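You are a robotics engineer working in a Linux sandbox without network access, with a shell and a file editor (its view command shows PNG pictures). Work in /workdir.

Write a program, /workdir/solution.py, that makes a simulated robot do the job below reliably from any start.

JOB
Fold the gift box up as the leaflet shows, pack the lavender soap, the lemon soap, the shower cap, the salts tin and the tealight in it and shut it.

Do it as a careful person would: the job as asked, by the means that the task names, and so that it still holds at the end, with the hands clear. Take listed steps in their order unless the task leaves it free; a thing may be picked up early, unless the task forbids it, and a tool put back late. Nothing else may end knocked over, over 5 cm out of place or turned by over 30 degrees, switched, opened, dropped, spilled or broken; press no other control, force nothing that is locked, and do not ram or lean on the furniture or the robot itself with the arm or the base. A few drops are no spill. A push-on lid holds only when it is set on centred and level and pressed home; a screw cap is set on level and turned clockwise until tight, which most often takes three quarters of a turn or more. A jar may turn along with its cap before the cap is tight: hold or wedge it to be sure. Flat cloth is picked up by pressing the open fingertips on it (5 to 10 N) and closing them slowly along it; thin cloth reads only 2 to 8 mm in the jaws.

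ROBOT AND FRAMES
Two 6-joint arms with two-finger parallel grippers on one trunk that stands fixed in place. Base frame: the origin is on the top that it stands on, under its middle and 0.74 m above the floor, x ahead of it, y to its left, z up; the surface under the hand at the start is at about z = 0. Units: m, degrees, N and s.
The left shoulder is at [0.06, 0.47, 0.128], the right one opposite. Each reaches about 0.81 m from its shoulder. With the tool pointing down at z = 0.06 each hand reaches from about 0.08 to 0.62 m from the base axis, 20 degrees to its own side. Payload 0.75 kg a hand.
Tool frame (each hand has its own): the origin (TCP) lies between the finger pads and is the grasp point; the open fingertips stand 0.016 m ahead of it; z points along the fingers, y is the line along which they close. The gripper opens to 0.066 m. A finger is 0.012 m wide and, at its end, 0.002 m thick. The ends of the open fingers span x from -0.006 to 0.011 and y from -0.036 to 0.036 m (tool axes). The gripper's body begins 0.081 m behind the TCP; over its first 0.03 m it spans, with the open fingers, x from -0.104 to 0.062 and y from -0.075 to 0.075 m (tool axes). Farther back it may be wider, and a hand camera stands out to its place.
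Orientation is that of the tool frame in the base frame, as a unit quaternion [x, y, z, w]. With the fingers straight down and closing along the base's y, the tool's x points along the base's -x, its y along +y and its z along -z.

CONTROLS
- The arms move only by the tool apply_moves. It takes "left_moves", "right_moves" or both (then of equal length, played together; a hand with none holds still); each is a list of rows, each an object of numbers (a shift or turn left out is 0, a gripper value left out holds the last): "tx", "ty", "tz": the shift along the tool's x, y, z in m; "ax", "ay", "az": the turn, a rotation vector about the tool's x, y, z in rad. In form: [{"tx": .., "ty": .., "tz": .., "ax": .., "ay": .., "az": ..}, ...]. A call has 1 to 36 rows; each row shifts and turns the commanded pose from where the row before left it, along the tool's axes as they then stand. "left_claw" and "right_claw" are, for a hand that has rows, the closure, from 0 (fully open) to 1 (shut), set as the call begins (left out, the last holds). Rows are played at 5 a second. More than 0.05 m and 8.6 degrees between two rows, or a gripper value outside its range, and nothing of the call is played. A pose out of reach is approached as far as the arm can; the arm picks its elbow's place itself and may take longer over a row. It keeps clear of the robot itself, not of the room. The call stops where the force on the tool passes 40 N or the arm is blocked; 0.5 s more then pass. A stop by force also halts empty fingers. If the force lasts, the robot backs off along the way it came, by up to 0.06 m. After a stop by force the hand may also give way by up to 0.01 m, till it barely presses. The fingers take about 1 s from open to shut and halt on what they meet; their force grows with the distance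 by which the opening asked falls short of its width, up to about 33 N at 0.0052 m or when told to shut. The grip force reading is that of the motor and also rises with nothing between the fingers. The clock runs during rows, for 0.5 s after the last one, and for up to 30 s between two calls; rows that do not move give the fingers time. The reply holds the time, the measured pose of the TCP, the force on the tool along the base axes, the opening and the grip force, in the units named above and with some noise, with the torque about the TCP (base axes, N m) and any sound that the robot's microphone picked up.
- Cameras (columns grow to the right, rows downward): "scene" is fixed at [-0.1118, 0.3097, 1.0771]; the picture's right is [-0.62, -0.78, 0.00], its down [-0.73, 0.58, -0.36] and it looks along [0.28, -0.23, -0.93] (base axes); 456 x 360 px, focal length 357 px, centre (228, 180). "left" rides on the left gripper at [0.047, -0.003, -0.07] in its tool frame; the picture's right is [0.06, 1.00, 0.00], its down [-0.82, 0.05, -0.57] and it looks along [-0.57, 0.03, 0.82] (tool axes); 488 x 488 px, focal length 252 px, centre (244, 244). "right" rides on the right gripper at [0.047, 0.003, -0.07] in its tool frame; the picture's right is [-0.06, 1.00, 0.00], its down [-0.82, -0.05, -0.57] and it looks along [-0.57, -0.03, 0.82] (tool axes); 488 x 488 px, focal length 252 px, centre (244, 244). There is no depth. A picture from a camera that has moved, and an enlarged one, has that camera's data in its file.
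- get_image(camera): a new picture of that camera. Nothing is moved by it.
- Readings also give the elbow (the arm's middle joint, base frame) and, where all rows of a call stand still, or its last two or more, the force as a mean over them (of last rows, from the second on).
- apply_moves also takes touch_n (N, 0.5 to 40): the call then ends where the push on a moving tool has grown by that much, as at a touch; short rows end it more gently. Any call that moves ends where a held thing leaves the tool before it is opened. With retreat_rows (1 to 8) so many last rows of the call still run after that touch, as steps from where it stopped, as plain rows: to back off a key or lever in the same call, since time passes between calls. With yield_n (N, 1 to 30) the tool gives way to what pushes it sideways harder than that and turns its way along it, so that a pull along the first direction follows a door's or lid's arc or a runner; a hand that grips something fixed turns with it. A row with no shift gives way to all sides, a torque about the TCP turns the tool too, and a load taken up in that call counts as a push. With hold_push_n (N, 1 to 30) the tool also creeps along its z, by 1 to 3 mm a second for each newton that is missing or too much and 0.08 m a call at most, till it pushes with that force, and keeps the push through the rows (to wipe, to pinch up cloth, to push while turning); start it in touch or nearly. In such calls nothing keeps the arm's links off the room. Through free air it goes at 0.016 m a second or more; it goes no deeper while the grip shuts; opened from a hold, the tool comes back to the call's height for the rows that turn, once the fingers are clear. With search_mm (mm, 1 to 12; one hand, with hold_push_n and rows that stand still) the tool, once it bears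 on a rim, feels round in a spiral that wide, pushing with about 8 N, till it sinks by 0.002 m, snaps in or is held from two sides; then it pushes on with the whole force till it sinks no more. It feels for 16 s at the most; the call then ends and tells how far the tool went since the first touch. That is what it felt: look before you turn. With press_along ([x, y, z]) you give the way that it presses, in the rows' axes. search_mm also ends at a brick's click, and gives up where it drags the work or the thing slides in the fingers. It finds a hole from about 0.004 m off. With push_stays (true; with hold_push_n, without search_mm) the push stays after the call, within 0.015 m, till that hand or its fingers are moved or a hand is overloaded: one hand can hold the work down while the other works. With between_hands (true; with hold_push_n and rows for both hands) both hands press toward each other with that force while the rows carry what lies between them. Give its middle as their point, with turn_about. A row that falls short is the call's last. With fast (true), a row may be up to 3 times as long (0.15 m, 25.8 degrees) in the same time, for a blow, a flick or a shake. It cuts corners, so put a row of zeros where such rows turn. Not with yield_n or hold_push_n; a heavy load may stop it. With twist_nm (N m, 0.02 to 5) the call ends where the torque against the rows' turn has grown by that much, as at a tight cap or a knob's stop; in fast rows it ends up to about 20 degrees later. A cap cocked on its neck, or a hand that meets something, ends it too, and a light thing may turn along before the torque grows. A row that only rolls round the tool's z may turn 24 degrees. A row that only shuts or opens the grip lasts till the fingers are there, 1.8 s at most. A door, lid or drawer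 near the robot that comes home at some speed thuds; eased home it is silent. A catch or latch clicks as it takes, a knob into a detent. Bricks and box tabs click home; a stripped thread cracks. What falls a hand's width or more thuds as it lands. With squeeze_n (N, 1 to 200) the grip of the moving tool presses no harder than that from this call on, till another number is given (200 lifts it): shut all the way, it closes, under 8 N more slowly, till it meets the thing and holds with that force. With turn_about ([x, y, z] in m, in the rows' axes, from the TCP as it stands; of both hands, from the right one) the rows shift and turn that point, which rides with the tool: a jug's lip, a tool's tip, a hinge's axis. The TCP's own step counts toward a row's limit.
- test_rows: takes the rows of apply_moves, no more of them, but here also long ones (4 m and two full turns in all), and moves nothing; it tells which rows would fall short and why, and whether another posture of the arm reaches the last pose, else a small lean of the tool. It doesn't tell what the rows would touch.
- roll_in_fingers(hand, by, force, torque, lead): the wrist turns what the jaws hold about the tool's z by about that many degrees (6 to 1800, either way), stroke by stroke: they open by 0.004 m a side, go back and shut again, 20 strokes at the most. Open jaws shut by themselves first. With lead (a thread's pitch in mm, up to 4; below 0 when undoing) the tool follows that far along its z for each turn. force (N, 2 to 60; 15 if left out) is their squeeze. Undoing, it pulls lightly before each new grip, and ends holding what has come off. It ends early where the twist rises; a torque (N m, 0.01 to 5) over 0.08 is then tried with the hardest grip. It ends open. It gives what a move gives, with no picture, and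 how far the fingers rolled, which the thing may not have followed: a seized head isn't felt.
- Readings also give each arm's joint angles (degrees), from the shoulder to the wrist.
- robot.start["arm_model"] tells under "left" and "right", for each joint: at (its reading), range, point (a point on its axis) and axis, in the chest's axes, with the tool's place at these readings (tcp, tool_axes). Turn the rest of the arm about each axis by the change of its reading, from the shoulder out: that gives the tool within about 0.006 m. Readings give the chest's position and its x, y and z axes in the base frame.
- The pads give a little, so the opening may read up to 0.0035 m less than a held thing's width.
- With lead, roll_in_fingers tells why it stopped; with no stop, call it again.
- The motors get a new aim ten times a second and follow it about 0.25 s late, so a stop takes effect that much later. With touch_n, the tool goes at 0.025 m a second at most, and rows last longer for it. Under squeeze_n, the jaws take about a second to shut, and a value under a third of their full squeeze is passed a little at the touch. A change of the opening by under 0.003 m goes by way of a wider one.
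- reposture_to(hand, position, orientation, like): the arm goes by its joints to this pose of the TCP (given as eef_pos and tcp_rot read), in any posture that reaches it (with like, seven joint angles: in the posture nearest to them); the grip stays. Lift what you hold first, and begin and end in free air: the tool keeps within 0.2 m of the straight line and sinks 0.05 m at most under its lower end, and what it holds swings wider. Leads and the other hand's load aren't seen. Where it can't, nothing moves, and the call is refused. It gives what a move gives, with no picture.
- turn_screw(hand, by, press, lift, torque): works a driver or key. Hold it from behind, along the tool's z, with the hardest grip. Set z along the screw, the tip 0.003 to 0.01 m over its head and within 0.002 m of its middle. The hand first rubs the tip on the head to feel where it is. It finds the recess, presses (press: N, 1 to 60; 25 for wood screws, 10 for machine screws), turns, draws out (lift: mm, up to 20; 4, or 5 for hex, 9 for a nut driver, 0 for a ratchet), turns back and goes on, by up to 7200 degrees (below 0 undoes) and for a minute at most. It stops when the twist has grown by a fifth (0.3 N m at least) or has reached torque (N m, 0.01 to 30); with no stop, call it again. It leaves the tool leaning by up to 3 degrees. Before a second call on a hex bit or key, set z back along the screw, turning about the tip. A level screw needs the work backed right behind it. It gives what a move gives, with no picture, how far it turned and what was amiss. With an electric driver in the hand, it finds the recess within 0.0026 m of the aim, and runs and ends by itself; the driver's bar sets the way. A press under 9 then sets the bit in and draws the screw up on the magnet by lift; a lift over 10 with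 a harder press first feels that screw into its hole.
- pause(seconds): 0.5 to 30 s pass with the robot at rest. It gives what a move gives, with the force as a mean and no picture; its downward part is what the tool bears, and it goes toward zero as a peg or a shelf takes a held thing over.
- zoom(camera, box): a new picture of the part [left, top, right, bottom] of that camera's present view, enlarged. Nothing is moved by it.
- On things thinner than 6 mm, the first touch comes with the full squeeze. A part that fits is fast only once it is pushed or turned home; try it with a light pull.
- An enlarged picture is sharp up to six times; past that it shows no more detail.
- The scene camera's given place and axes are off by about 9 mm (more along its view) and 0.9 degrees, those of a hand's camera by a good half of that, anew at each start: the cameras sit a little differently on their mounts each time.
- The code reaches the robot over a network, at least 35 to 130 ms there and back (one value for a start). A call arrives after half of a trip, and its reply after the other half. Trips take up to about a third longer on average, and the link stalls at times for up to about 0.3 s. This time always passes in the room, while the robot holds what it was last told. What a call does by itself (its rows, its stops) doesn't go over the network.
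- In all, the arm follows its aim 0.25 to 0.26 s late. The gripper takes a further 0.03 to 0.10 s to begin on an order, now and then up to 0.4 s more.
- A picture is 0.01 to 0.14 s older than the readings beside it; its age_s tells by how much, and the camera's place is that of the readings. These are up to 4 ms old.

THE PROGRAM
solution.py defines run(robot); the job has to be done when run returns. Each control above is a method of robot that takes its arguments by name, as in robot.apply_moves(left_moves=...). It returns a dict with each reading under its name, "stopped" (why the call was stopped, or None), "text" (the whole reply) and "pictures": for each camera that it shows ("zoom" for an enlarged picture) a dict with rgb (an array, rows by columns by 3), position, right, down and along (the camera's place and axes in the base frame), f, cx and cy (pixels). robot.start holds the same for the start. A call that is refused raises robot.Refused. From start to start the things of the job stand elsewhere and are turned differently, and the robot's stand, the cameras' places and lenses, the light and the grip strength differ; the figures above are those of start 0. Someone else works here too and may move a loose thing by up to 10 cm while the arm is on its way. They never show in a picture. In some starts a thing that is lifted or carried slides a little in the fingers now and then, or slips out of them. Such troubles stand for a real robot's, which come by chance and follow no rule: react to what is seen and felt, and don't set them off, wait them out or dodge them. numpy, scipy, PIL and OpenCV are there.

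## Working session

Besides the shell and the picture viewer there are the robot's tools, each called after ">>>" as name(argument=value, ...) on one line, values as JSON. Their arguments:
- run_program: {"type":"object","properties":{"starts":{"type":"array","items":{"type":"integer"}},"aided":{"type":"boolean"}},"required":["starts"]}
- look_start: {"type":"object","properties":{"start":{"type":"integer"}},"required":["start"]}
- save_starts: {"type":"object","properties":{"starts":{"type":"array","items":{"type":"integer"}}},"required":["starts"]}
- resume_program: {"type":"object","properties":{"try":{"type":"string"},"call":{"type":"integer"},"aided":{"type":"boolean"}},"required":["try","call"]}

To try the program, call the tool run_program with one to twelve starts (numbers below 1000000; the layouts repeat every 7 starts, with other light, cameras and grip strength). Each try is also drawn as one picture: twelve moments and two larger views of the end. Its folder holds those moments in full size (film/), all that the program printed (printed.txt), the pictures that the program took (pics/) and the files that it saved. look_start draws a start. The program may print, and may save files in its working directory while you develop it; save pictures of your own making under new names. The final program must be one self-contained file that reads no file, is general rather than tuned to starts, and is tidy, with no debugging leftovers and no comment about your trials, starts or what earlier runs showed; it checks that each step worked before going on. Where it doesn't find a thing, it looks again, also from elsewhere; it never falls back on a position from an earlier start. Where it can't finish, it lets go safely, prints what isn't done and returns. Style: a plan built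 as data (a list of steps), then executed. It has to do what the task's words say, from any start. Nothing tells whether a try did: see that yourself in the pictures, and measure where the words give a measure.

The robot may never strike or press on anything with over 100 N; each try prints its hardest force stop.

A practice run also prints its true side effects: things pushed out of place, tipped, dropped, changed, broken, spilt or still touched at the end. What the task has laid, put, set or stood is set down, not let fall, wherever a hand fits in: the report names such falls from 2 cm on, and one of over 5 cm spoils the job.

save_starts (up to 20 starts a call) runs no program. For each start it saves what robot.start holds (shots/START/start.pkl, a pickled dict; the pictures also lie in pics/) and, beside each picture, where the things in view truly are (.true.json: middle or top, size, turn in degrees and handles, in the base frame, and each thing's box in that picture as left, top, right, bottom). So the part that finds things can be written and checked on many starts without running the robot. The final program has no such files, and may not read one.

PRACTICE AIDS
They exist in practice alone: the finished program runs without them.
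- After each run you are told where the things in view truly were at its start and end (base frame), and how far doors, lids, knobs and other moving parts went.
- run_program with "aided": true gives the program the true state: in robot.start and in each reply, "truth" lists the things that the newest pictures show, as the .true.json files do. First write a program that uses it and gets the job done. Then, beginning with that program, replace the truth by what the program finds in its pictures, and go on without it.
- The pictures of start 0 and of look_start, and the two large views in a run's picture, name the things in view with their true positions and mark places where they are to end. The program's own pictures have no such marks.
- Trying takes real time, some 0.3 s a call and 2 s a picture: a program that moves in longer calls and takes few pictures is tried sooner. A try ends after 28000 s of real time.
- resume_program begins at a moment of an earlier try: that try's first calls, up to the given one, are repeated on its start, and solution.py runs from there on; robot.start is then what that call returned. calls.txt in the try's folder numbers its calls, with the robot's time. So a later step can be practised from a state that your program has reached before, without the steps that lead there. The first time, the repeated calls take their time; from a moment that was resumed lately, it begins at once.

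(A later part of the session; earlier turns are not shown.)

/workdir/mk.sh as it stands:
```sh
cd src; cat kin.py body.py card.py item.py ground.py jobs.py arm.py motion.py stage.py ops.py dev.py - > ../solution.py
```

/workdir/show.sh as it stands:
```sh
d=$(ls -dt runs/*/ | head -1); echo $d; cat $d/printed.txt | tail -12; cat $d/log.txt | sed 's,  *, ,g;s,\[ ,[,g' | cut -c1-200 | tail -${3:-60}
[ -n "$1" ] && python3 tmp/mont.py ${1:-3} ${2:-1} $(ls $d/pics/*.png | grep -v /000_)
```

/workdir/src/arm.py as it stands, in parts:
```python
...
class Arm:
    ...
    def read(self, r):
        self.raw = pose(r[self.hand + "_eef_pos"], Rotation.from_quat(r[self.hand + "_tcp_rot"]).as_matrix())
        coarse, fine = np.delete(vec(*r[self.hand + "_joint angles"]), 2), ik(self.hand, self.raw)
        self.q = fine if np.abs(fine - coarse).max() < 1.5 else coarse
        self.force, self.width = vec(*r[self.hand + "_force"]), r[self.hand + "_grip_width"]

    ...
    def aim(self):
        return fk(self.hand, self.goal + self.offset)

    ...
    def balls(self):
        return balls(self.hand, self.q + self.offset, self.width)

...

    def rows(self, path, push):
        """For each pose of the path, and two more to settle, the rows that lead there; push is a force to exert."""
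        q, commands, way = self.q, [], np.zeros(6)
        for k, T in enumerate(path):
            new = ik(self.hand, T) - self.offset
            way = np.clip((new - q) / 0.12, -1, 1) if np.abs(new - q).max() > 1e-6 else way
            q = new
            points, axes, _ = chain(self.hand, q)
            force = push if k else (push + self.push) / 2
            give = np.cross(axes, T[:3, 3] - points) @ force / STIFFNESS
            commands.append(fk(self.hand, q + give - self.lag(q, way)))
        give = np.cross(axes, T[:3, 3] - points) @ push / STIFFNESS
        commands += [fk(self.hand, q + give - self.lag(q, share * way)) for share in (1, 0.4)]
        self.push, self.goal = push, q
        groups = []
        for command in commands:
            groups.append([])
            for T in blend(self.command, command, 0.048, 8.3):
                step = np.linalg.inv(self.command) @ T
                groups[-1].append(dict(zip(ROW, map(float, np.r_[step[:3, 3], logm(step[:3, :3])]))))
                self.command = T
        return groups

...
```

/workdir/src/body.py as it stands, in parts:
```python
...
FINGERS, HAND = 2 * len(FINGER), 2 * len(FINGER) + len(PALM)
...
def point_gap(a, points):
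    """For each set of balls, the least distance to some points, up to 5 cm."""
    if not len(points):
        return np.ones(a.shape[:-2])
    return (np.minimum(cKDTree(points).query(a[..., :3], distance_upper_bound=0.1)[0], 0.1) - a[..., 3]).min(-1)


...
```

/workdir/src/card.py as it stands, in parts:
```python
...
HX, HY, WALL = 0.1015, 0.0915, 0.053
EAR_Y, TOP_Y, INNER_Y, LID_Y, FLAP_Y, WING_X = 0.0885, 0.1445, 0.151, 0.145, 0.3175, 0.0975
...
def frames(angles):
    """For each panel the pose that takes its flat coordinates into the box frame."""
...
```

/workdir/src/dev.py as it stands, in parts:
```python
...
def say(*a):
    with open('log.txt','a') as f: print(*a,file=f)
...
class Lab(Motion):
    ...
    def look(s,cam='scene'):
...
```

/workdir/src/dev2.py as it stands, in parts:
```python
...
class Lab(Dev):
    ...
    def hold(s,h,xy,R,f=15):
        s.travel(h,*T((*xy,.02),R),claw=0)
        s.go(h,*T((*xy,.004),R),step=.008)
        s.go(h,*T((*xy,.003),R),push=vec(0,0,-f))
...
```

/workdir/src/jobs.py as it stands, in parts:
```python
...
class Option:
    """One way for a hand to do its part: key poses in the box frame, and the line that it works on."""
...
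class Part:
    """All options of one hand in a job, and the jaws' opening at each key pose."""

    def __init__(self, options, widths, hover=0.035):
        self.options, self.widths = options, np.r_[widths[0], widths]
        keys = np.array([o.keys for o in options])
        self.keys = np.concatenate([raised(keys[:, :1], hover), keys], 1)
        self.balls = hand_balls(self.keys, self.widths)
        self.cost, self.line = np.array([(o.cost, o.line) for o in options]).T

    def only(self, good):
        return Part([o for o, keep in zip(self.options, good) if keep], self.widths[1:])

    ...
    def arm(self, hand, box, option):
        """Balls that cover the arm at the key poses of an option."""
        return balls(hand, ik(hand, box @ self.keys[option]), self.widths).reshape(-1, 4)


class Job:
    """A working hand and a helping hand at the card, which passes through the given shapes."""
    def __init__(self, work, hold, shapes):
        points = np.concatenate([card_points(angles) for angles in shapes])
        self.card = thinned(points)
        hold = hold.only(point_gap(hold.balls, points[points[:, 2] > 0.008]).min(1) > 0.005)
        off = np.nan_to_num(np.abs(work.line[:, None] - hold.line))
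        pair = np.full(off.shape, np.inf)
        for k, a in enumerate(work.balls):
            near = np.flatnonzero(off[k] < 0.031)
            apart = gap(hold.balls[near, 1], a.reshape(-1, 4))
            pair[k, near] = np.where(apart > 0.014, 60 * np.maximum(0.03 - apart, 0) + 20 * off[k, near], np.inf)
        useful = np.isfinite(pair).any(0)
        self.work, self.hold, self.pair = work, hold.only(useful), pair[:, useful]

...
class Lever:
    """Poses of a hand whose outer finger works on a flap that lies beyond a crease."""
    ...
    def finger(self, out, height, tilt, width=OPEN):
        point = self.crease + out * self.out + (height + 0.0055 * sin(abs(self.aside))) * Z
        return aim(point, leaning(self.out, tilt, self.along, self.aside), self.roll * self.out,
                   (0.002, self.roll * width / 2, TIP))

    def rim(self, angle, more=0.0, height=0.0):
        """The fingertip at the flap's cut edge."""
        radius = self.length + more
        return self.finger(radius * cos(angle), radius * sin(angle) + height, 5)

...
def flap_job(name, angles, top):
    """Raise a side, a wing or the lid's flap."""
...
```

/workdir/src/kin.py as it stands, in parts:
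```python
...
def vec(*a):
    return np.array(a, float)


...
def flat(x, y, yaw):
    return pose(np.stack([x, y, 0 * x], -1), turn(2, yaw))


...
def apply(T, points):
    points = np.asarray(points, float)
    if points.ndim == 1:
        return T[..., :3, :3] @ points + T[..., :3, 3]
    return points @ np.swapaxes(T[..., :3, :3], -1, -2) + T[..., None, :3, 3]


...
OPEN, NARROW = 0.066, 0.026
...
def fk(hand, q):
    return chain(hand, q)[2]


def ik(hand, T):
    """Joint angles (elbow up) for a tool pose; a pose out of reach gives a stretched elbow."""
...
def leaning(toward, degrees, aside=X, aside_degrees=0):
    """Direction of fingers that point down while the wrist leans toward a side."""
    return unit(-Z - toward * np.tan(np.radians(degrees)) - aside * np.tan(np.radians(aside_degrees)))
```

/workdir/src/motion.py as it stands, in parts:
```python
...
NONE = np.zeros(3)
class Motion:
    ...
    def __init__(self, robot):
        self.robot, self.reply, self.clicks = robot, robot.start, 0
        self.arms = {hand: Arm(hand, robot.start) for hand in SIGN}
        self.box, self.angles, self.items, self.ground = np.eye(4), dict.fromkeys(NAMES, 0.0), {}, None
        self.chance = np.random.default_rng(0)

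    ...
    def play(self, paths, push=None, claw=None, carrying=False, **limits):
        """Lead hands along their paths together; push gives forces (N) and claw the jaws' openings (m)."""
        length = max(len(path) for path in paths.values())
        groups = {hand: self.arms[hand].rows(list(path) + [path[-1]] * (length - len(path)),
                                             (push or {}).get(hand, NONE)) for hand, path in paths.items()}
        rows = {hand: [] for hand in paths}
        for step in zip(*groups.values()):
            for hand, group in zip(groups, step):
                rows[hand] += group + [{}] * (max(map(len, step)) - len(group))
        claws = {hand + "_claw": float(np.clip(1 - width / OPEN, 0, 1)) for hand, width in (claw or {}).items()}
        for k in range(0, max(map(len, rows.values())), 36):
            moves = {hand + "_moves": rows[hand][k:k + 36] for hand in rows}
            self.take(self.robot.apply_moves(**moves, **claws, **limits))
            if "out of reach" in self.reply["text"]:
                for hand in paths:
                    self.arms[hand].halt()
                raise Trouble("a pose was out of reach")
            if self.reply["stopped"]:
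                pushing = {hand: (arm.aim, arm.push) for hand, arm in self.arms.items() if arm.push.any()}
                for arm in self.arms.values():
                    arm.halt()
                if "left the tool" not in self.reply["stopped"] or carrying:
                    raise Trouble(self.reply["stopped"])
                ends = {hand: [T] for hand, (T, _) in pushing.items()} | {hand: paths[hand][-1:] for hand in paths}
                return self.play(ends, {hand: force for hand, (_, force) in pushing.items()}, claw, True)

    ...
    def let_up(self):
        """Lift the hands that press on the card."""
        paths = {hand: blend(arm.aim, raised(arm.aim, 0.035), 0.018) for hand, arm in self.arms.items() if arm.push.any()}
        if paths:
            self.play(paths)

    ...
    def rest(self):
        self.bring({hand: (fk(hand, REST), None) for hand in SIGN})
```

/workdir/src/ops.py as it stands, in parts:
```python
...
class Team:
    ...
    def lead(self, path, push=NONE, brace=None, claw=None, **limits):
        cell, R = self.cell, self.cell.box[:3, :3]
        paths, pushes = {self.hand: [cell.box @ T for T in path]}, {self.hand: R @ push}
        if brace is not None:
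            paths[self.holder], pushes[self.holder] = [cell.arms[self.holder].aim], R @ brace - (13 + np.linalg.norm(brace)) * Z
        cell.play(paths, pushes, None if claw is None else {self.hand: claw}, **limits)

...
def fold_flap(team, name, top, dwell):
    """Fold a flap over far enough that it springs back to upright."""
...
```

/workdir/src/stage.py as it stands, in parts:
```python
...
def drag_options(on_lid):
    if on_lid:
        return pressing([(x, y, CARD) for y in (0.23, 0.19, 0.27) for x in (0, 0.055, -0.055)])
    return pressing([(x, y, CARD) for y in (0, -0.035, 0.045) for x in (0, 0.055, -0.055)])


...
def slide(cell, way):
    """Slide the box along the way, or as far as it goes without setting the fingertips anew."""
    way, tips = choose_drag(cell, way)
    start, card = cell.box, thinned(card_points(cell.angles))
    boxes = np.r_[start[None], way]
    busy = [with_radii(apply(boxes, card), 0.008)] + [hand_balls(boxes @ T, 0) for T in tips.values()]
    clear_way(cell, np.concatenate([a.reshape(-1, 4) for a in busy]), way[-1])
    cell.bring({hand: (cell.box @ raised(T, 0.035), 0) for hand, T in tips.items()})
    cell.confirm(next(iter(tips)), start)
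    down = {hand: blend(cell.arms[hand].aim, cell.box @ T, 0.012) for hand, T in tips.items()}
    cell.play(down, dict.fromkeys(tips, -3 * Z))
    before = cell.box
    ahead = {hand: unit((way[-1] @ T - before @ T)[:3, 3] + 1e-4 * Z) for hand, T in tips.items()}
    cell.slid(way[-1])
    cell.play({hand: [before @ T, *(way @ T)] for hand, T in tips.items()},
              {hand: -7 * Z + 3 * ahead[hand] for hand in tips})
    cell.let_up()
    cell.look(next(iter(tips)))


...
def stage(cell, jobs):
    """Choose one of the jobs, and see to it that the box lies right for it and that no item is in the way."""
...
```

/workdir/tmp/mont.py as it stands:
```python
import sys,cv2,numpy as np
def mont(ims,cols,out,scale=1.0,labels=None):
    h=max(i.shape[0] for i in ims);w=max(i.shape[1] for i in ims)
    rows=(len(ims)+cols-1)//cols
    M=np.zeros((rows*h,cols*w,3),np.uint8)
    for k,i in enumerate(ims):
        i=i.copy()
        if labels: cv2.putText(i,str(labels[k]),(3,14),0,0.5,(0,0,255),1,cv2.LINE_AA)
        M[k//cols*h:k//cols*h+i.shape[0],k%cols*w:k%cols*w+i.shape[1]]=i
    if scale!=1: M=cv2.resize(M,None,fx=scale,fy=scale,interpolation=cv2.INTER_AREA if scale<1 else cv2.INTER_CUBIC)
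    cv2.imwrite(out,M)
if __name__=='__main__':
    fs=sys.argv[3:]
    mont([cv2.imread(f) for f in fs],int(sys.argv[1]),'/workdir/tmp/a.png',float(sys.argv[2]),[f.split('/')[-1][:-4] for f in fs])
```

```bash
cd /workdir
python3 - <<'EOF'
s=open('/workdir/src/motion.py').read()
s=s.replace("""        length = max(len(path) for path in paths.values())
        groups = {hand: self.arms[hand].rows(list(path) + [path[-1]] * (length - len(path)),
                                             (push or {}).get(hand, NONE)) for hand, path in paths.items()}
""","""        paths = {hand: self.arms[hand].eased(list(path)) for hand, path in paths.items()}
        length = max(len(path) for path in paths.values())
        groups = {hand: self.arms[hand].rows(path + [path[-1]] * (length - len(path)), (push or {}).get(hand, NONE))
                  for hand, path in paths.items()}
""")
open('/workdir/src/motion.py','w').write(s)
s=open('/workdir/src/arm.py').read()
s=s.replace("""    def rows(self, path, push):""","""    def eased(self, path):
        \"\"\"The path with its last stretch slowed down, so that the soft joints do not swing past its end.\"\"\"
        a, b = ik(self.hand, ([self.aim] + path)[-2]), ik(self.hand, path[-1])
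        if np.abs(b - a)[:3].max() < 1.2:
            return path
        return path[:-1] + [fk(self.hand, a + share * (b - a)) for share in (0.55, 0.85)] + path[-1:]

    def rows(self, path, push):""")
open('/workdir/src/arm.py','w').write(s)
s=open('/workdir/src/stage.py').read()
s=s.replace("{hand: -7 * Z + 3 * ahead[hand] for hand in tips}","{hand: -12 * Z + 5 * ahead[hand] for hand in tips}")
s=s.replace("for y in (0, -0.035, 0.045) for x","for y in (0, -0.035, 0.045, 0.122) for x")
open('/workdir/src/stage.py','w').write(s)
EOF
cat >> src/jobs.py <<'EOF'


def lid_pose(lever, angle):
    """The outer fingertip behind the lid, when back wall and lid together have turned by this angle."""
    more = np.interp(angle, (0, 40, 65, 90, 180), (0, 0.004, 0.016, 0.03, 0.022))
    place = frames({"back": min(angle, 89), "lid": max(angle - 89, 0)})["lid"]
    _, y, z = apply(place, (0, FLAP_Y - more, 0))
    return lever.finger(y - HY, z + 0.001, np.interp(angle, (15, 60, 130, 180), (5, 30, 30, 15)))


def lid_job(name, angles):
    levers = [Lever((x, HY), Y, FLAP_Y - HY + 0.002, roll) for x in (0, 0.025, -0.025) for roll in (1, -1)]
    works = [Option([v.rim(0, 0.012)] + [lid_pose(v, a) for a in (30, 60, 90, 120)], 10 * abs(v.line), v.line, lever=v)
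             for v in levers]
    holds = [Option([aim(vec(x, -HY - 0.011, 0.004), leaning(-Y, tilt), roll * X)], abs(tilt - 28) / 40, -x)
             for x in (0, 0.025, -0.025) for tilt in (28, 36, 22) for roll in (1, -1)]
    shapes = [{**angles, "back": min(a, 90), "lid": max(a - 90, 0)} for a in (0, 30, 60, 90, 120)]
    return Job(Part(works, [OPEN] * 5), Part(holds, [0]), shapes)
EOF
python3 - <<'EOF'
s=open('/workdir/src/jobs.py').read()
s=s.replace("hold = hold.only(point_gap(hold.balls, points[points[:, 2] > 0.008]).min(1) > 0.005)","hold = hold.only(point_gap(hold.balls[..., hold.skip:, :], points[points[:, 2] > 0.008]).min(1) > 0.005)")
s=s.replace("def __init__(self, options, widths, hover=0.035):\n        self.options, self.widths = options, np.r_[widths[0], widths]","def __init__(self, options, widths, hover=0.035, skip=0):\n        self.options, self.widths, self.skip = options, np.r_[widths[0], widths], skip")
s=s.replace("Part(holds, [0]), shapes)","Part(holds, [0], skip=FINGERS), shapes)")
open('/workdir/src/jobs.py','w').write(s)
EOF
cat > tmp/e.py <<'EOF'
def run(robot):
    c=Lab(robot,('052_start4',413)); c.look(); c.look('left'); c.look('right')
    for name,top,dwell in (('wing+',160,6),('wing-',160,6),('flap',172,10)):
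        if c.angles[name]>80: continue
        say('  * =====',name)
        _,team=stage(c,{name:flap_job(name,c.angles,top)})
        fold_flap(team,name,top,dwell)
    c.let_up(); c.rest(); c.look()
EOF
sh mk.sh < tmp/e.py; python3 tmp/fake.py 2>&1 | tail -8
```

```text
ok sim 91 cpu 3.0
```

>>> resume_program(try="052_start4", call=413, aided=true)

```text
start 4: the program crashed; ended at 857 s after 48 calls; force stops 0; side effects: welcome lid is still touched; picture: runs/053_start4/film.png
truly, at the start (base frame, m): gift box middle [0.229, -0.203, 0.002], turned -8.0 degrees; lavender soap middle [0.191, 0.353, 0.01], turned 120.0 degrees; gift box inside top [0.229, -0.201, 0.003], turned -8.0 degrees; lemon soap middle [0.132, 0.243, 0.01], turned -162.0 degrees; shower cap middle [0.236, 0.468, 0.009], turned -178.0 degrees; salts tin middle [0.221, 0.24, 0.01], turned 62.0 degrees; tealight middle [0.394, 0.271, 0.009], turned 116.0 degrees; gift box right front ear middle [0.339, -0.337, 0.002], turned to -0.0 degrees (shut 90.0, open 0.0); gift box inner wall middle [0.204, -0.379, 0.002], turned to -0.0 degrees (shut 90.0, open 0.0); gift box wall top middle [0.208, -0.35, 0.002], turned to -0.0 degrees (shut 90.0, open 0.0); gift box front wall middle [0.212, -0.32, 0.002], turned to -0.0 degrees (shut 90.0, open 0.0); gift box right side middle [0.355, -0.221, 0.002], turned to 0.0 degrees (shut 90.0, open 0.0); gift box left front ear middle [0.085, -0.301, 0.002], turned to -0.0 degrees (shut 90.0, open 0.0); gift box right back ear middle [0.372, -0.105, 0.002], turned to 0.0 degrees (shut 90.0, open 0.0)
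truly, at the end (base frame, m): gift box middle [0.206, -0.039, 0.002], turned -6.0 degrees; lavender soap middle [0.154, -0.004, 0.013], turned -4.0 degrees; gift box inside top [0.206, -0.038, 0.003], turned -6.0 degrees; lemon soap middle [0.248, -0.007, 0.013], turned -5.0 degrees; shower cap middle [0.147, -0.064, 0.012], turned -6.0 degrees; salts tin middle [0.229, -0.071, 0.013], turned -5.0 degrees; tealight middle [0.277, -0.08, 0.012], turned -6.0 degrees; gift box right lid wing middle [0.324, 0.185, 0.022], turned to 96.0 degrees (shut 90.0, open 0.0); gift box left lid wing middle [0.112, 0.206, 0.002], turned to 0.0 degrees (shut 90.0, open 0.0); gift box lid middle [0.229, 0.191, 0.001], turned to 0.1 degrees (shut 90.0, open 0.0); socket cup middle [0.03, 0.16, 0.018], turned 82.0 degrees; gift box lid flap middle [0.237, 0.272, 0.023], turned to 102.9 degrees (shut 90.0, open 0.0); gift box back wall middle [0.218, 0.078, 0.002], turned to -0.1 degrees (shut 90.0, open 0.0); gift box right back ear middle [0.287, 0.042, 0.028], turned to 88.9 degrees (shut 90.0, open 0.0); gift box left back ear middle [0.143, 0.056, 0.029], turned to 88.2 degrees (shut 90.0, open 0.0); gift box right side middle [0.308, -0.049, 0.028], turned to 89.1 degrees (shut 90.0, open 0.0)
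truly, parts that move: gift box right front ear turns from 90 (shut) to 0 (open) degrees: -0 at the start, -0 to -0 on the way, -0 at the end; gift box inner wall turns from 90 (shut) to 0 (open) degrees: -0 at the start, -0 to 97 on the way, 96.9 at the end; gift box wall top turns from 90 (shut) to 0 (open) degrees: -0 at the start, -0 to 82.2 on the way, 82.2 at the end; gift box front wall turns from 90 (shut) to 0 (open) degrees: -0 at the start, -0 to 89.5 on the way, 89.5 at the end; gift box right side turns from 90 (shut) to 0 (open) degrees: 0 at the start, 0 to 89.2 on the way, 89.1 at the end; gift box left front ear turns from 90 (shut) to 0 (open) degrees: -0 at the start, -0 to -0 on the way, -0 at the end; gift box right back ear turns from 90 (shut) to 0 (open) degrees: 0 at the start, 0 to 88.9 on the way, 88.9 at the end; gift box lid flap turns from 90 (shut) to 0 (open) degrees: 103.3 at the start, 102.9 to 103.3 on the way, 102.9 at the end
Traceback (most recent call last):
  File "solution.py", line 1194, in run
    fold_flap(team,name,top,dwell)
    ~~~~~~~~~^^^^^^^^^^^^^^^^^^^^^
  File "solution.py", line 1094, in fold_flap
    scuff(team, lever, [name])
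    ~~~~~^^^^^^^^^^^^^^^^^^^^^
  File "solution.py", line 1082, in scuff
    raise Trouble("the flap does not come up")
<run_path>.Trouble: the flap does not come up
```

```bash
cd /workdir; sh show.sh "" 1 130 | cut -c1-110
```

```text
runs/053_start4/
  File "<frozen runpy>", line 88, in _run_code
  File "solution.py", line 1194, in run
    fold_flap(team,name,top,dwell)
    ~~~~~~~~~^^^^^^^^^^^^^^^^^^^^^
  File "solution.py", line 1094, in fold_flap
    scuff(team, lever, [name])
    ~~~~~^^^^^^^^^^^^^^^^^^^^^
  File "solution.py", line 1082, in scuff
    raise Trouble("the flap does not come up")
<run_path>.Trouble: the flap does not come up
 * 414 scene [0.206 -0.036] -6.6 0 {}
 * 415 left [0.206 -0.036] -6.6 0 {}
 * 416 right [0.206 -0.036] -6.7 0 {}
 * ===== wing+
417 l t764 err [3.5 -6.4 0.5] F [-2. 2. 0.] w 65.8 
418 r t771 err [-2. -1.6 -2.9] F [0. 5. 1.] w 0.0 
 * 419 left [0.206 -0.036] -6.5 0 {}
420 r t773 err [-0.1 -2.1 -1.7] F [1. -2. 2.] w 0.0 
421 r t774 err [-0.1 -1.9 -2.1] F [-1. -5. 12.] w 0.0 
422 l t776 err [0.4 -2.4 0.5] F [5. -2. -2.] w 66.0 
422 r t776 err [-0.1 -1.8 -2.2] F [-1. 1. 17.] w 0.0 
423 l t778 err [4.1 0.4 0.2] F [5. 2. -4.] w 66.0 
424 l t780 err [4. -1. 1.3] F [7. 0. 2.] w 27.6 
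425 l t783 err [0.9 -3.1 2.3] F [3. -0. 5.] w 26.0 
 * 426 left [0.207 -0.034] -5.8 0 {'wing+': 161.2}
428 l t792 err [-0.1 -2.2 0.7] F [1. -1. -1.] w 26.2 
 * 429 left [0.207 -0.034] -5.8 0 {'wing+': 96.1}
 * ===== wing-
430 r t794 err [0.8 0.9 4.3] F [-0. 4. 1.] w 0.0 
431 r t802 err [2.4 0.8 -0.5] F [1. -0. 1.] w 0.0 
432 l t805 err [1.7 -5.7 -4.9] F [0. -3. -0.] w 66.1 
433 r t811 err [-1.5 3. 7. ] F [-2. -7. -1.] w 0.0 
 * 434 left [0.208 -0.037] -5.8 0 {}
435 r t814 err [0.4 0. -2. ] F [0. 3. 2.] w 0.0 
436 r t815 err [0.1 -1.1 -2.3] F [3. 9. 10.] w 0.0 
437 l t817 err [-1.9 3.2 0.7] F [-2. 3. 10.] w 66.1 
438 l t818 err [0.9 1.3 1.2] F [-9. 3. -0.] w 66.1 
438 r t818 err [0.1 -1.1 -2.6] F [3. -4. 18.] w 0.0 
439 l t821 err [6.9 1. 4. ] F [1. -1. -2.] w 66.1 
440 l t823 err [-0.2 3.2 1.3] F [1. -0. -0.] w 66.1 
440 r t823 err [0. -1.2 -2.4] F [2. 6. 11.] w 0.0 
 * 441 left [0.207 -0.037] -5.8 0 {'wing-': 0.0}
442 l t825 err [-1.7 4.3 0.6] F [-1. 2. 1.] w 66.1 
443 l t826 err [1.7 0.8 1.2] F [-7. 3. -1.] w 66.1 
443 r t826 err [0.1 -1.2 -2.6] F [2. -6. 16.] w 0.0 
444 l t829 err [8.2 2. 3.8] F [0. 0. -1.] w 66.1 
445 l t831 err [-0.5 3.9 0.1] F [1. 3. 0.] w 66.1 
445 r t831 err [-0.8 -2.6 -2.3] F [-2. -3. 9.] w 0.0 
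 * 446 left [0.207 -0.039] -5.8 0 {'wing-': 0.5}
447 l t833 err [-1.4 4.4 0.5] F [-1. 1. 9.] w 66.1 
448 l t835 err [1.1 2.5 1.1] F [-10. 3. -1.] w 66.1 
448 r t835 err [-0.8 -2.6 -2.6] F [5. -0. 24.] w 0.0 
449 l t838 err [8.7 0.6 4.9] F [2. -1. -1.] w 66.1 
450 l t840 err [-0.7 3.1 1. ] F [-1. 0. -0.] w 66.1 
450 r t840 err [-0.7 -2.1 -2.6] F [-2. -6. 14.] w 0.0 
 * 451 left [0.207 -0.038] -5.8 0 {'wing-': 0.0}
452 l t842 err [-1.3 3.9 0.7] F [-1. 4. 7.] w 66.1 
453 l t843 err [1.5 2. 1.4] F [-11. 3. 0.] w 66.1 
453 r t843 err [-0.6 -2. -2.5] F [5. 6. 17.] w 0.0 
454 l t846 err [7.8 2. 4. ] F [-0. -0. -1.] w 66.1 
455 l t848 err [-1.3 2.7 1.7] F [-0. 1. 0.] w 66.1 
455 r t848 err [-0.7 -1.6 -2.2] F [1. -1. 18.] w 0.0 
 * 456 left [0.207 -0.038] -5.8 0 {}
457 l t850 err [-2.4 4.6 0.4] F [-3. 2. 9.] w 66.1 
458 l t852 err [0.9 2.1 1.2] F [-11. 2. 1.] w 66.1 
458 r t852 err [-1.5 -2.4 -2.4] F [7. 8. 15.] w 0.0 
459 l t855 err [7.9 2. 4.1] F [1. -1. -3.] w 66.1 
460 l t856 err [-0.7 2.9 0.2] F [0. 2. -0.] w 66.1 
460 r t856 err [-1.8 -2.9 -2.3] F [-0. 2. 19.] w 0.0 
 * 461 left [0.206 -0.039] -5.8 0 {}
```

```bash
cd /workdir; cat > tmp/e.py <<'EOF'
def run(robot):
    c=Lab(robot,('053_start4',429)); c.look('left'); name='wing-'
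    _,team=stage(c,{name:flap_job(name,c.angles,160)}); lever=team.work.lever; out=lever.out
    say('  *',lever.aside,lever.roll,lever.crease,np.round(c.arms[team.hand].q))
    for F in (8,13):
        team.lead([lever.rim(0, 0.011, 0.02), lever.rim(0, 0.01, 0.01), lever.rim(0, 0.01, 0.004), lever.rim(0, 0.009)], -3 * Z)
        team.lead([lever.rim(0, more) for more in (0.006, 0.003, 0)], -F * out - 3 * Z, 4 * out)
        team.look(); say('  * q err',np.round(c.arms[team.hand].q-c.arms[team.hand].goal,1))
        for a in (4,8,14):
            team.lead([lever.rim(a)], -F * out); team.look(); say('  * q err',np.round(c.arms[team.hand].q-c.arms[team.hand].goal,1))
        team.lead([lever.rim(40, 0.012), lever.rim(25, 0.014)], brace=NONE)
EOF
sh mk.sh < tmp/e.py; python3 tmp/fake.py 2>&1 | tail -8
```

```text
ok sim 40 cpu 2.6
```

>>> resume_program(try="053_start4", call=429, aided=true)

```text
start 4: the program ran to its end; ended at 836 s after 28 calls; force stops 0; side effects: welcome lid is still touched; picture: runs/054_start4/film.png
truly, at the start (base frame, m): gift box middle [0.229, -0.203, 0.002], turned -8.0 degrees; lavender soap middle [0.191, 0.353, 0.01], turned 120.0 degrees; gift box inside top [0.229, -0.201, 0.003], turned -8.0 degrees; lemon soap middle [0.132, 0.243, 0.01], turned -162.0 degrees; shower cap middle [0.236, 0.468, 0.009], turned -178.0 degrees; salts tin middle [0.221, 0.24, 0.01], turned 62.0 degrees; tealight middle [0.394, 0.271, 0.009], turned 116.0 degrees; gift box right front ear middle [0.339, -0.337, 0.002], turned to -0.0 degrees (shut 90.0, open 0.0); gift box inner wall middle [0.204, -0.379, 0.002], turned to -0.0 degrees (shut 90.0, open 0.0); gift box wall top middle [0.208, -0.35, 0.002], turned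 to -0.0 degrees (shut 90.0, open 0.0); gift box front wall middle [0.212, -0.32, 0.002], turned to -0.0 degrees (shut 90.0, open 0.0); gift box right side middle [0.355, -0.221, 0.002], turned to 0.0 degrees (shut 90.0, open 0.0); gift box left front ear middle [0.085, -0.301, 0.002], turned to -0.0 degrees (shut 90.0, open 0.0); gift box right back ear middle [0.372, -0.105, 0.002], turned to 0.0 degrees (shut 90.0, open 0.0)
truly, at the end (base frame, m): gift box middle [0.209, -0.038, 0.002], turned -6.0 degrees; lavender soap middle [0.156, -0.003, 0.013], turned -4.0 degrees; gift box inside top [0.209, -0.036, 0.003], turned -6.0 degrees; lemon soap middle [0.25, -0.006, 0.013], turned -5.0 degrees; shower cap middle [0.149, -0.063, 0.012], turned -6.0 degrees; salts tin middle [0.232, -0.069, 0.013], turned -5.0 degrees; tealight middle [0.28, -0.078, 0.012], turned -6.0 degrees; gift box right lid wing middle [0.326, 0.186, 0.022], turned to 96.1 degrees (shut 90.0, open 0.0); gift box left lid wing middle [0.114, 0.207, 0.002], turned to 0.0 degrees (shut 90.0, open 0.0); gift box lid middle [0.231, 0.192, 0.002], turned to 0.0 degrees (shut 90.0, open 0.0); socket cup middle [0.03, 0.16, 0.018], turned 82.0 degrees; gift box lid flap middle [0.239, 0.273, 0.023], turned to 102.9 degrees (shut 90.0, open 0.0); gift box back wall middle [0.22, 0.08, 0.002], turned to -0.0 degrees (shut 90.0, open 0.0); gift box left back ear middle [0.145, 0.058, 0.029], turned to 88.2 degrees (shut 90.0, open 0.0); gift box right side middle [0.31, -0.048, 0.028], turned to 89.2 degrees (shut 90.0, open 0.0); gift box left side middle [0.107, -0.028, 0.028], turned to 88.8 degrees (shut 90.0, open 0.0)
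truly, parts that move: gift box right front ear turns from 90 (shut) to 0 (open) degrees: -0 at the start, -0 to -0 on the way, -0 at the end; gift box inner wall turns from 90 (shut) to 0 (open) degrees: -0 at the start, -0 to 96.9 on the way, 96.9 at the end; gift box wall top turns from 90 (shut) to 0 (open) degrees: -0 at the start, -0 to 82.2 on the way, 82.2 at the end; gift box front wall turns from 90 (shut) to 0 (open) degrees: -0 at the start, -0 to -0 on the way, -0 at the end; gift box right side turns from 90 (shut) to 0 (open) degrees: 0 at the start, 0 to 89.2 on the way, 89.2 at the end; gift box left front ear turns from 90 (shut) to 0 (open) degrees: -0 at the start, -0 to -0 on the way, -0 at the end; gift box right back ear turns from 90 (shut) to 0 (open) degrees: 0 at the start, 0 to 88.9 on the way, 88.9 at the end; gift box lid flap turns from 90 (shut) to 0 (open) degrees: 103 at the start, 102.9 to 103 on the way, 102.9 at the end
```

```bash
cd /workdir; sh show.sh "" 1 130 | cut -c1-110; d=$(ls -dt runs/*/ | head -1); python3 tmp/mont.py 4 0.8 $(ls $d/pics/*.png | tail -8)
```

```text
runs/054_start4/
 * 430 left [0.207 -0.034] -5.8 0 {}
431 r t796 err [0.9 0.4 4. ] F [-1. 3. -1.] w 0.2 
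432 r t804 err [2.8 -0.2 -0.9] F [3. 0. 1.] w 0.2 
433 l t807 err [2.1 -5.6 -4.6] F [-0. -3. -1.] w 65.9 
434 r t813 err [-1.4 3.2 4.4] F [1. 6. 1.] w 0.2 
 * 435 left [0.208 -0.037] -5.8 0 {}
436 r t816 err [0.7 -1.4 -1.8] F [-0. 0. 2.] w 0.2 
437 r t817 err [0.8 -1.7 -2.3] F [3. 9. 10.] w 0.2 
 * 0 -1 [-0.0975 0.245 0. ] [84. -7. 135. -10. 53. -9.]
438 l t819 err [-3.2 2.9 0.3] F [-2. 5. 9.] w 65.9 
439 l t820 err [1.2 1. 1.2] F [-7. 2. -2.] w 65.9 
439 r t820 err [0.7 -1.6 -2.5] F [4. 1. 21.] w 0.2 
 * 440 left [0.208 -0.036] -5.8 0 {}
 * q err [-0.3 -0.4 0.2 -0.1 0. -0.8]
441 l t822 err [1.3 0.5 1.6] F [-5. -3. -3.] w 65.9 
 * 442 left [0.208 -0.036] -5.8 0 {'wing-': 5.4}
 * q err [-0.4 -0.5 0.2 0.1 -0.1 -0.9]
443 l t823 err [1. 0.5 -0.9] F [-6. -3. -4.] w 65.9 
 * 444 left [0.208 -0.036] -5.8 0 {'wing-': 5.9}
 * q err [-0.3 -0.1 0.4 0. -0.7 -0.6]
445 l t824 err [4.8 0.4 3.3] F [0. -0. -2.] w 65.9 
 * 446 left [0.208 -0.036] -5.8 0 {'wing-': 0.3}
 * q err [-0.6 -0.8 0.1 -0.8 -0.2 -0.5]
447 l t826 err [-1.8 2.8 0.6] F [-0. -0. 1.] w 65.9 
447 r t826 err [-0.3 -3.4 -2.6] F [-1. -3. 9.] w 0.2 
448 l t828 err [-2.7 3.8 0.4] F [-3. 3. 9.] w 65.9 
449 l t830 err [0.9 2.6 0.8] F [-12. 3. -1.] w 65.9 
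449 r t830 err [0.3 -2.9 -2.6] F [2. -11. 19.] w 0.2 
 * 450 left [0.207 -0.038] -5.8 0 {}
 * q err [-0.3 -0.6 0.5 -0.1 -0.1 -0.9]
451 l t831 err [2.2 4. -0.2] F [-12. 5. -2.] w 65.9 
 * 452 left [0.208 -0.038] -5.8 0 {'wing-': 2.7}
 * q err [-0.6 -0.4 0.5 -0.1 0.1 -1.1]
453 l t833 err [1. 3.7 -1. ] F [-12. 5. -4.] w 65.9 
 * 454 left [0.208 -0.038] -5.8 0 {'wing-': 5.4}
 * q err [-0.3 -0.2 0.5 -0.3 -0. -0.4]
455 l t834 err [9.1 2.5 3. ] F [0. 0. -2.] w 65.9 
 * 456 left [0.209 -0.038] -5.8 0 {'wing-': 0.0}
 * q err [-1.1 -0.8 0.2 -1.7 -0.2 -0.2]
457 l t836 err [-1.5 2.8 -0.1] F [-1. -0. 0.] w 65.9 
457 r t836 err [0.9 -2.9 -2.3] F [0. -5. 11.] w 0.2 
```

View /workdir/tmp/a.png

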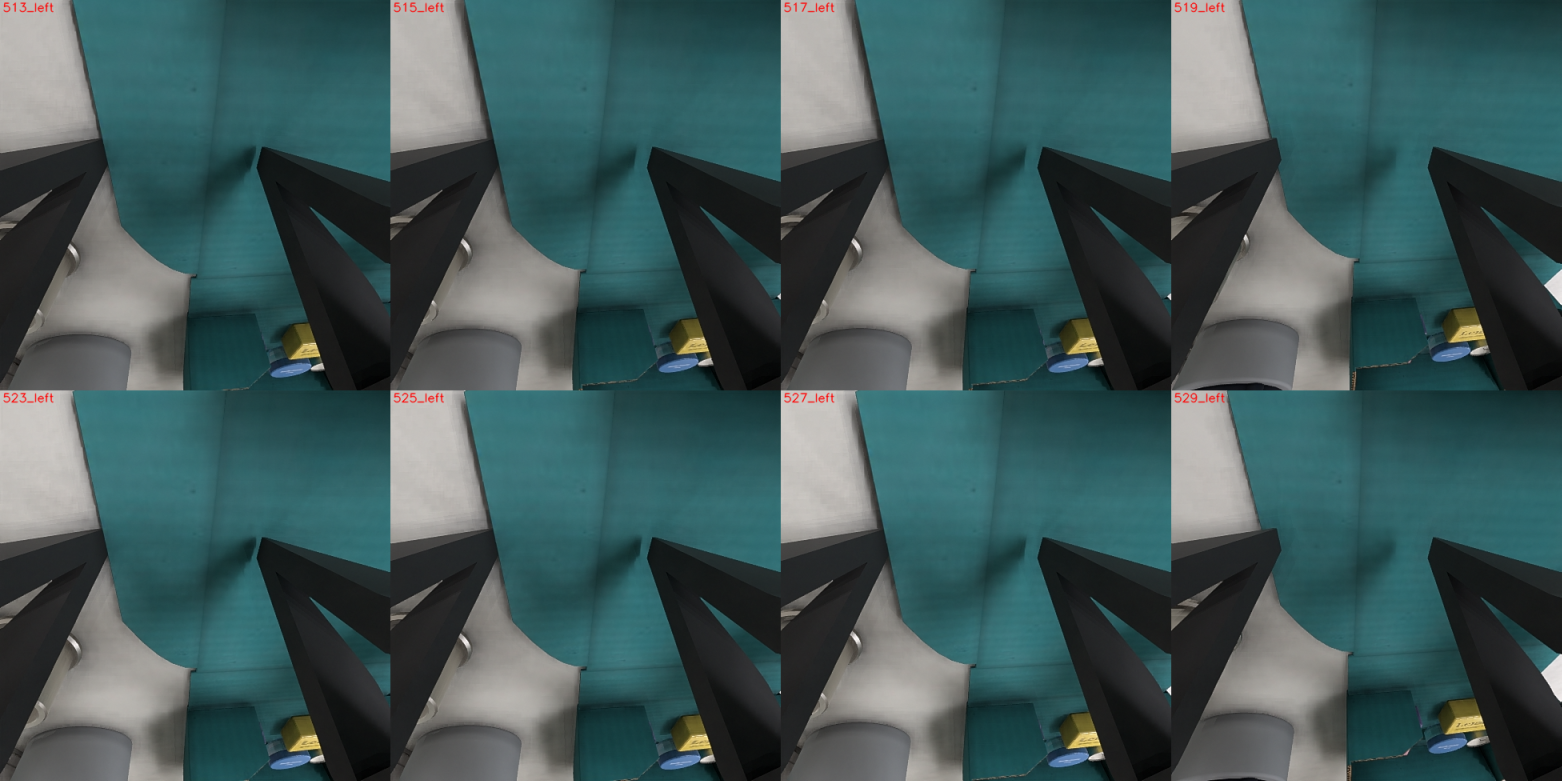

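```bash
cd /workdir; ls; wc -l src/*.py
```

```text
lib0.py
mk.sh
old
pics
runs
shots
show.sh
solution.py
src
start0
tmp
   87 src/arm.py
   64 src/body.py
  107 src/card.py
  136 src/cell.py
   67 src/dev.py
   13 src/dev0.py
   44 src/dev1.py
  108 src/dev2.py
   50 src/ground.py
   29 src/item.py
  195 src/jobs.py
  141 src/kin.py
  142 src/motion.py
   80 src/ops.py
    4 src/s4.py
  225 src/stage.py
 1492 total
```

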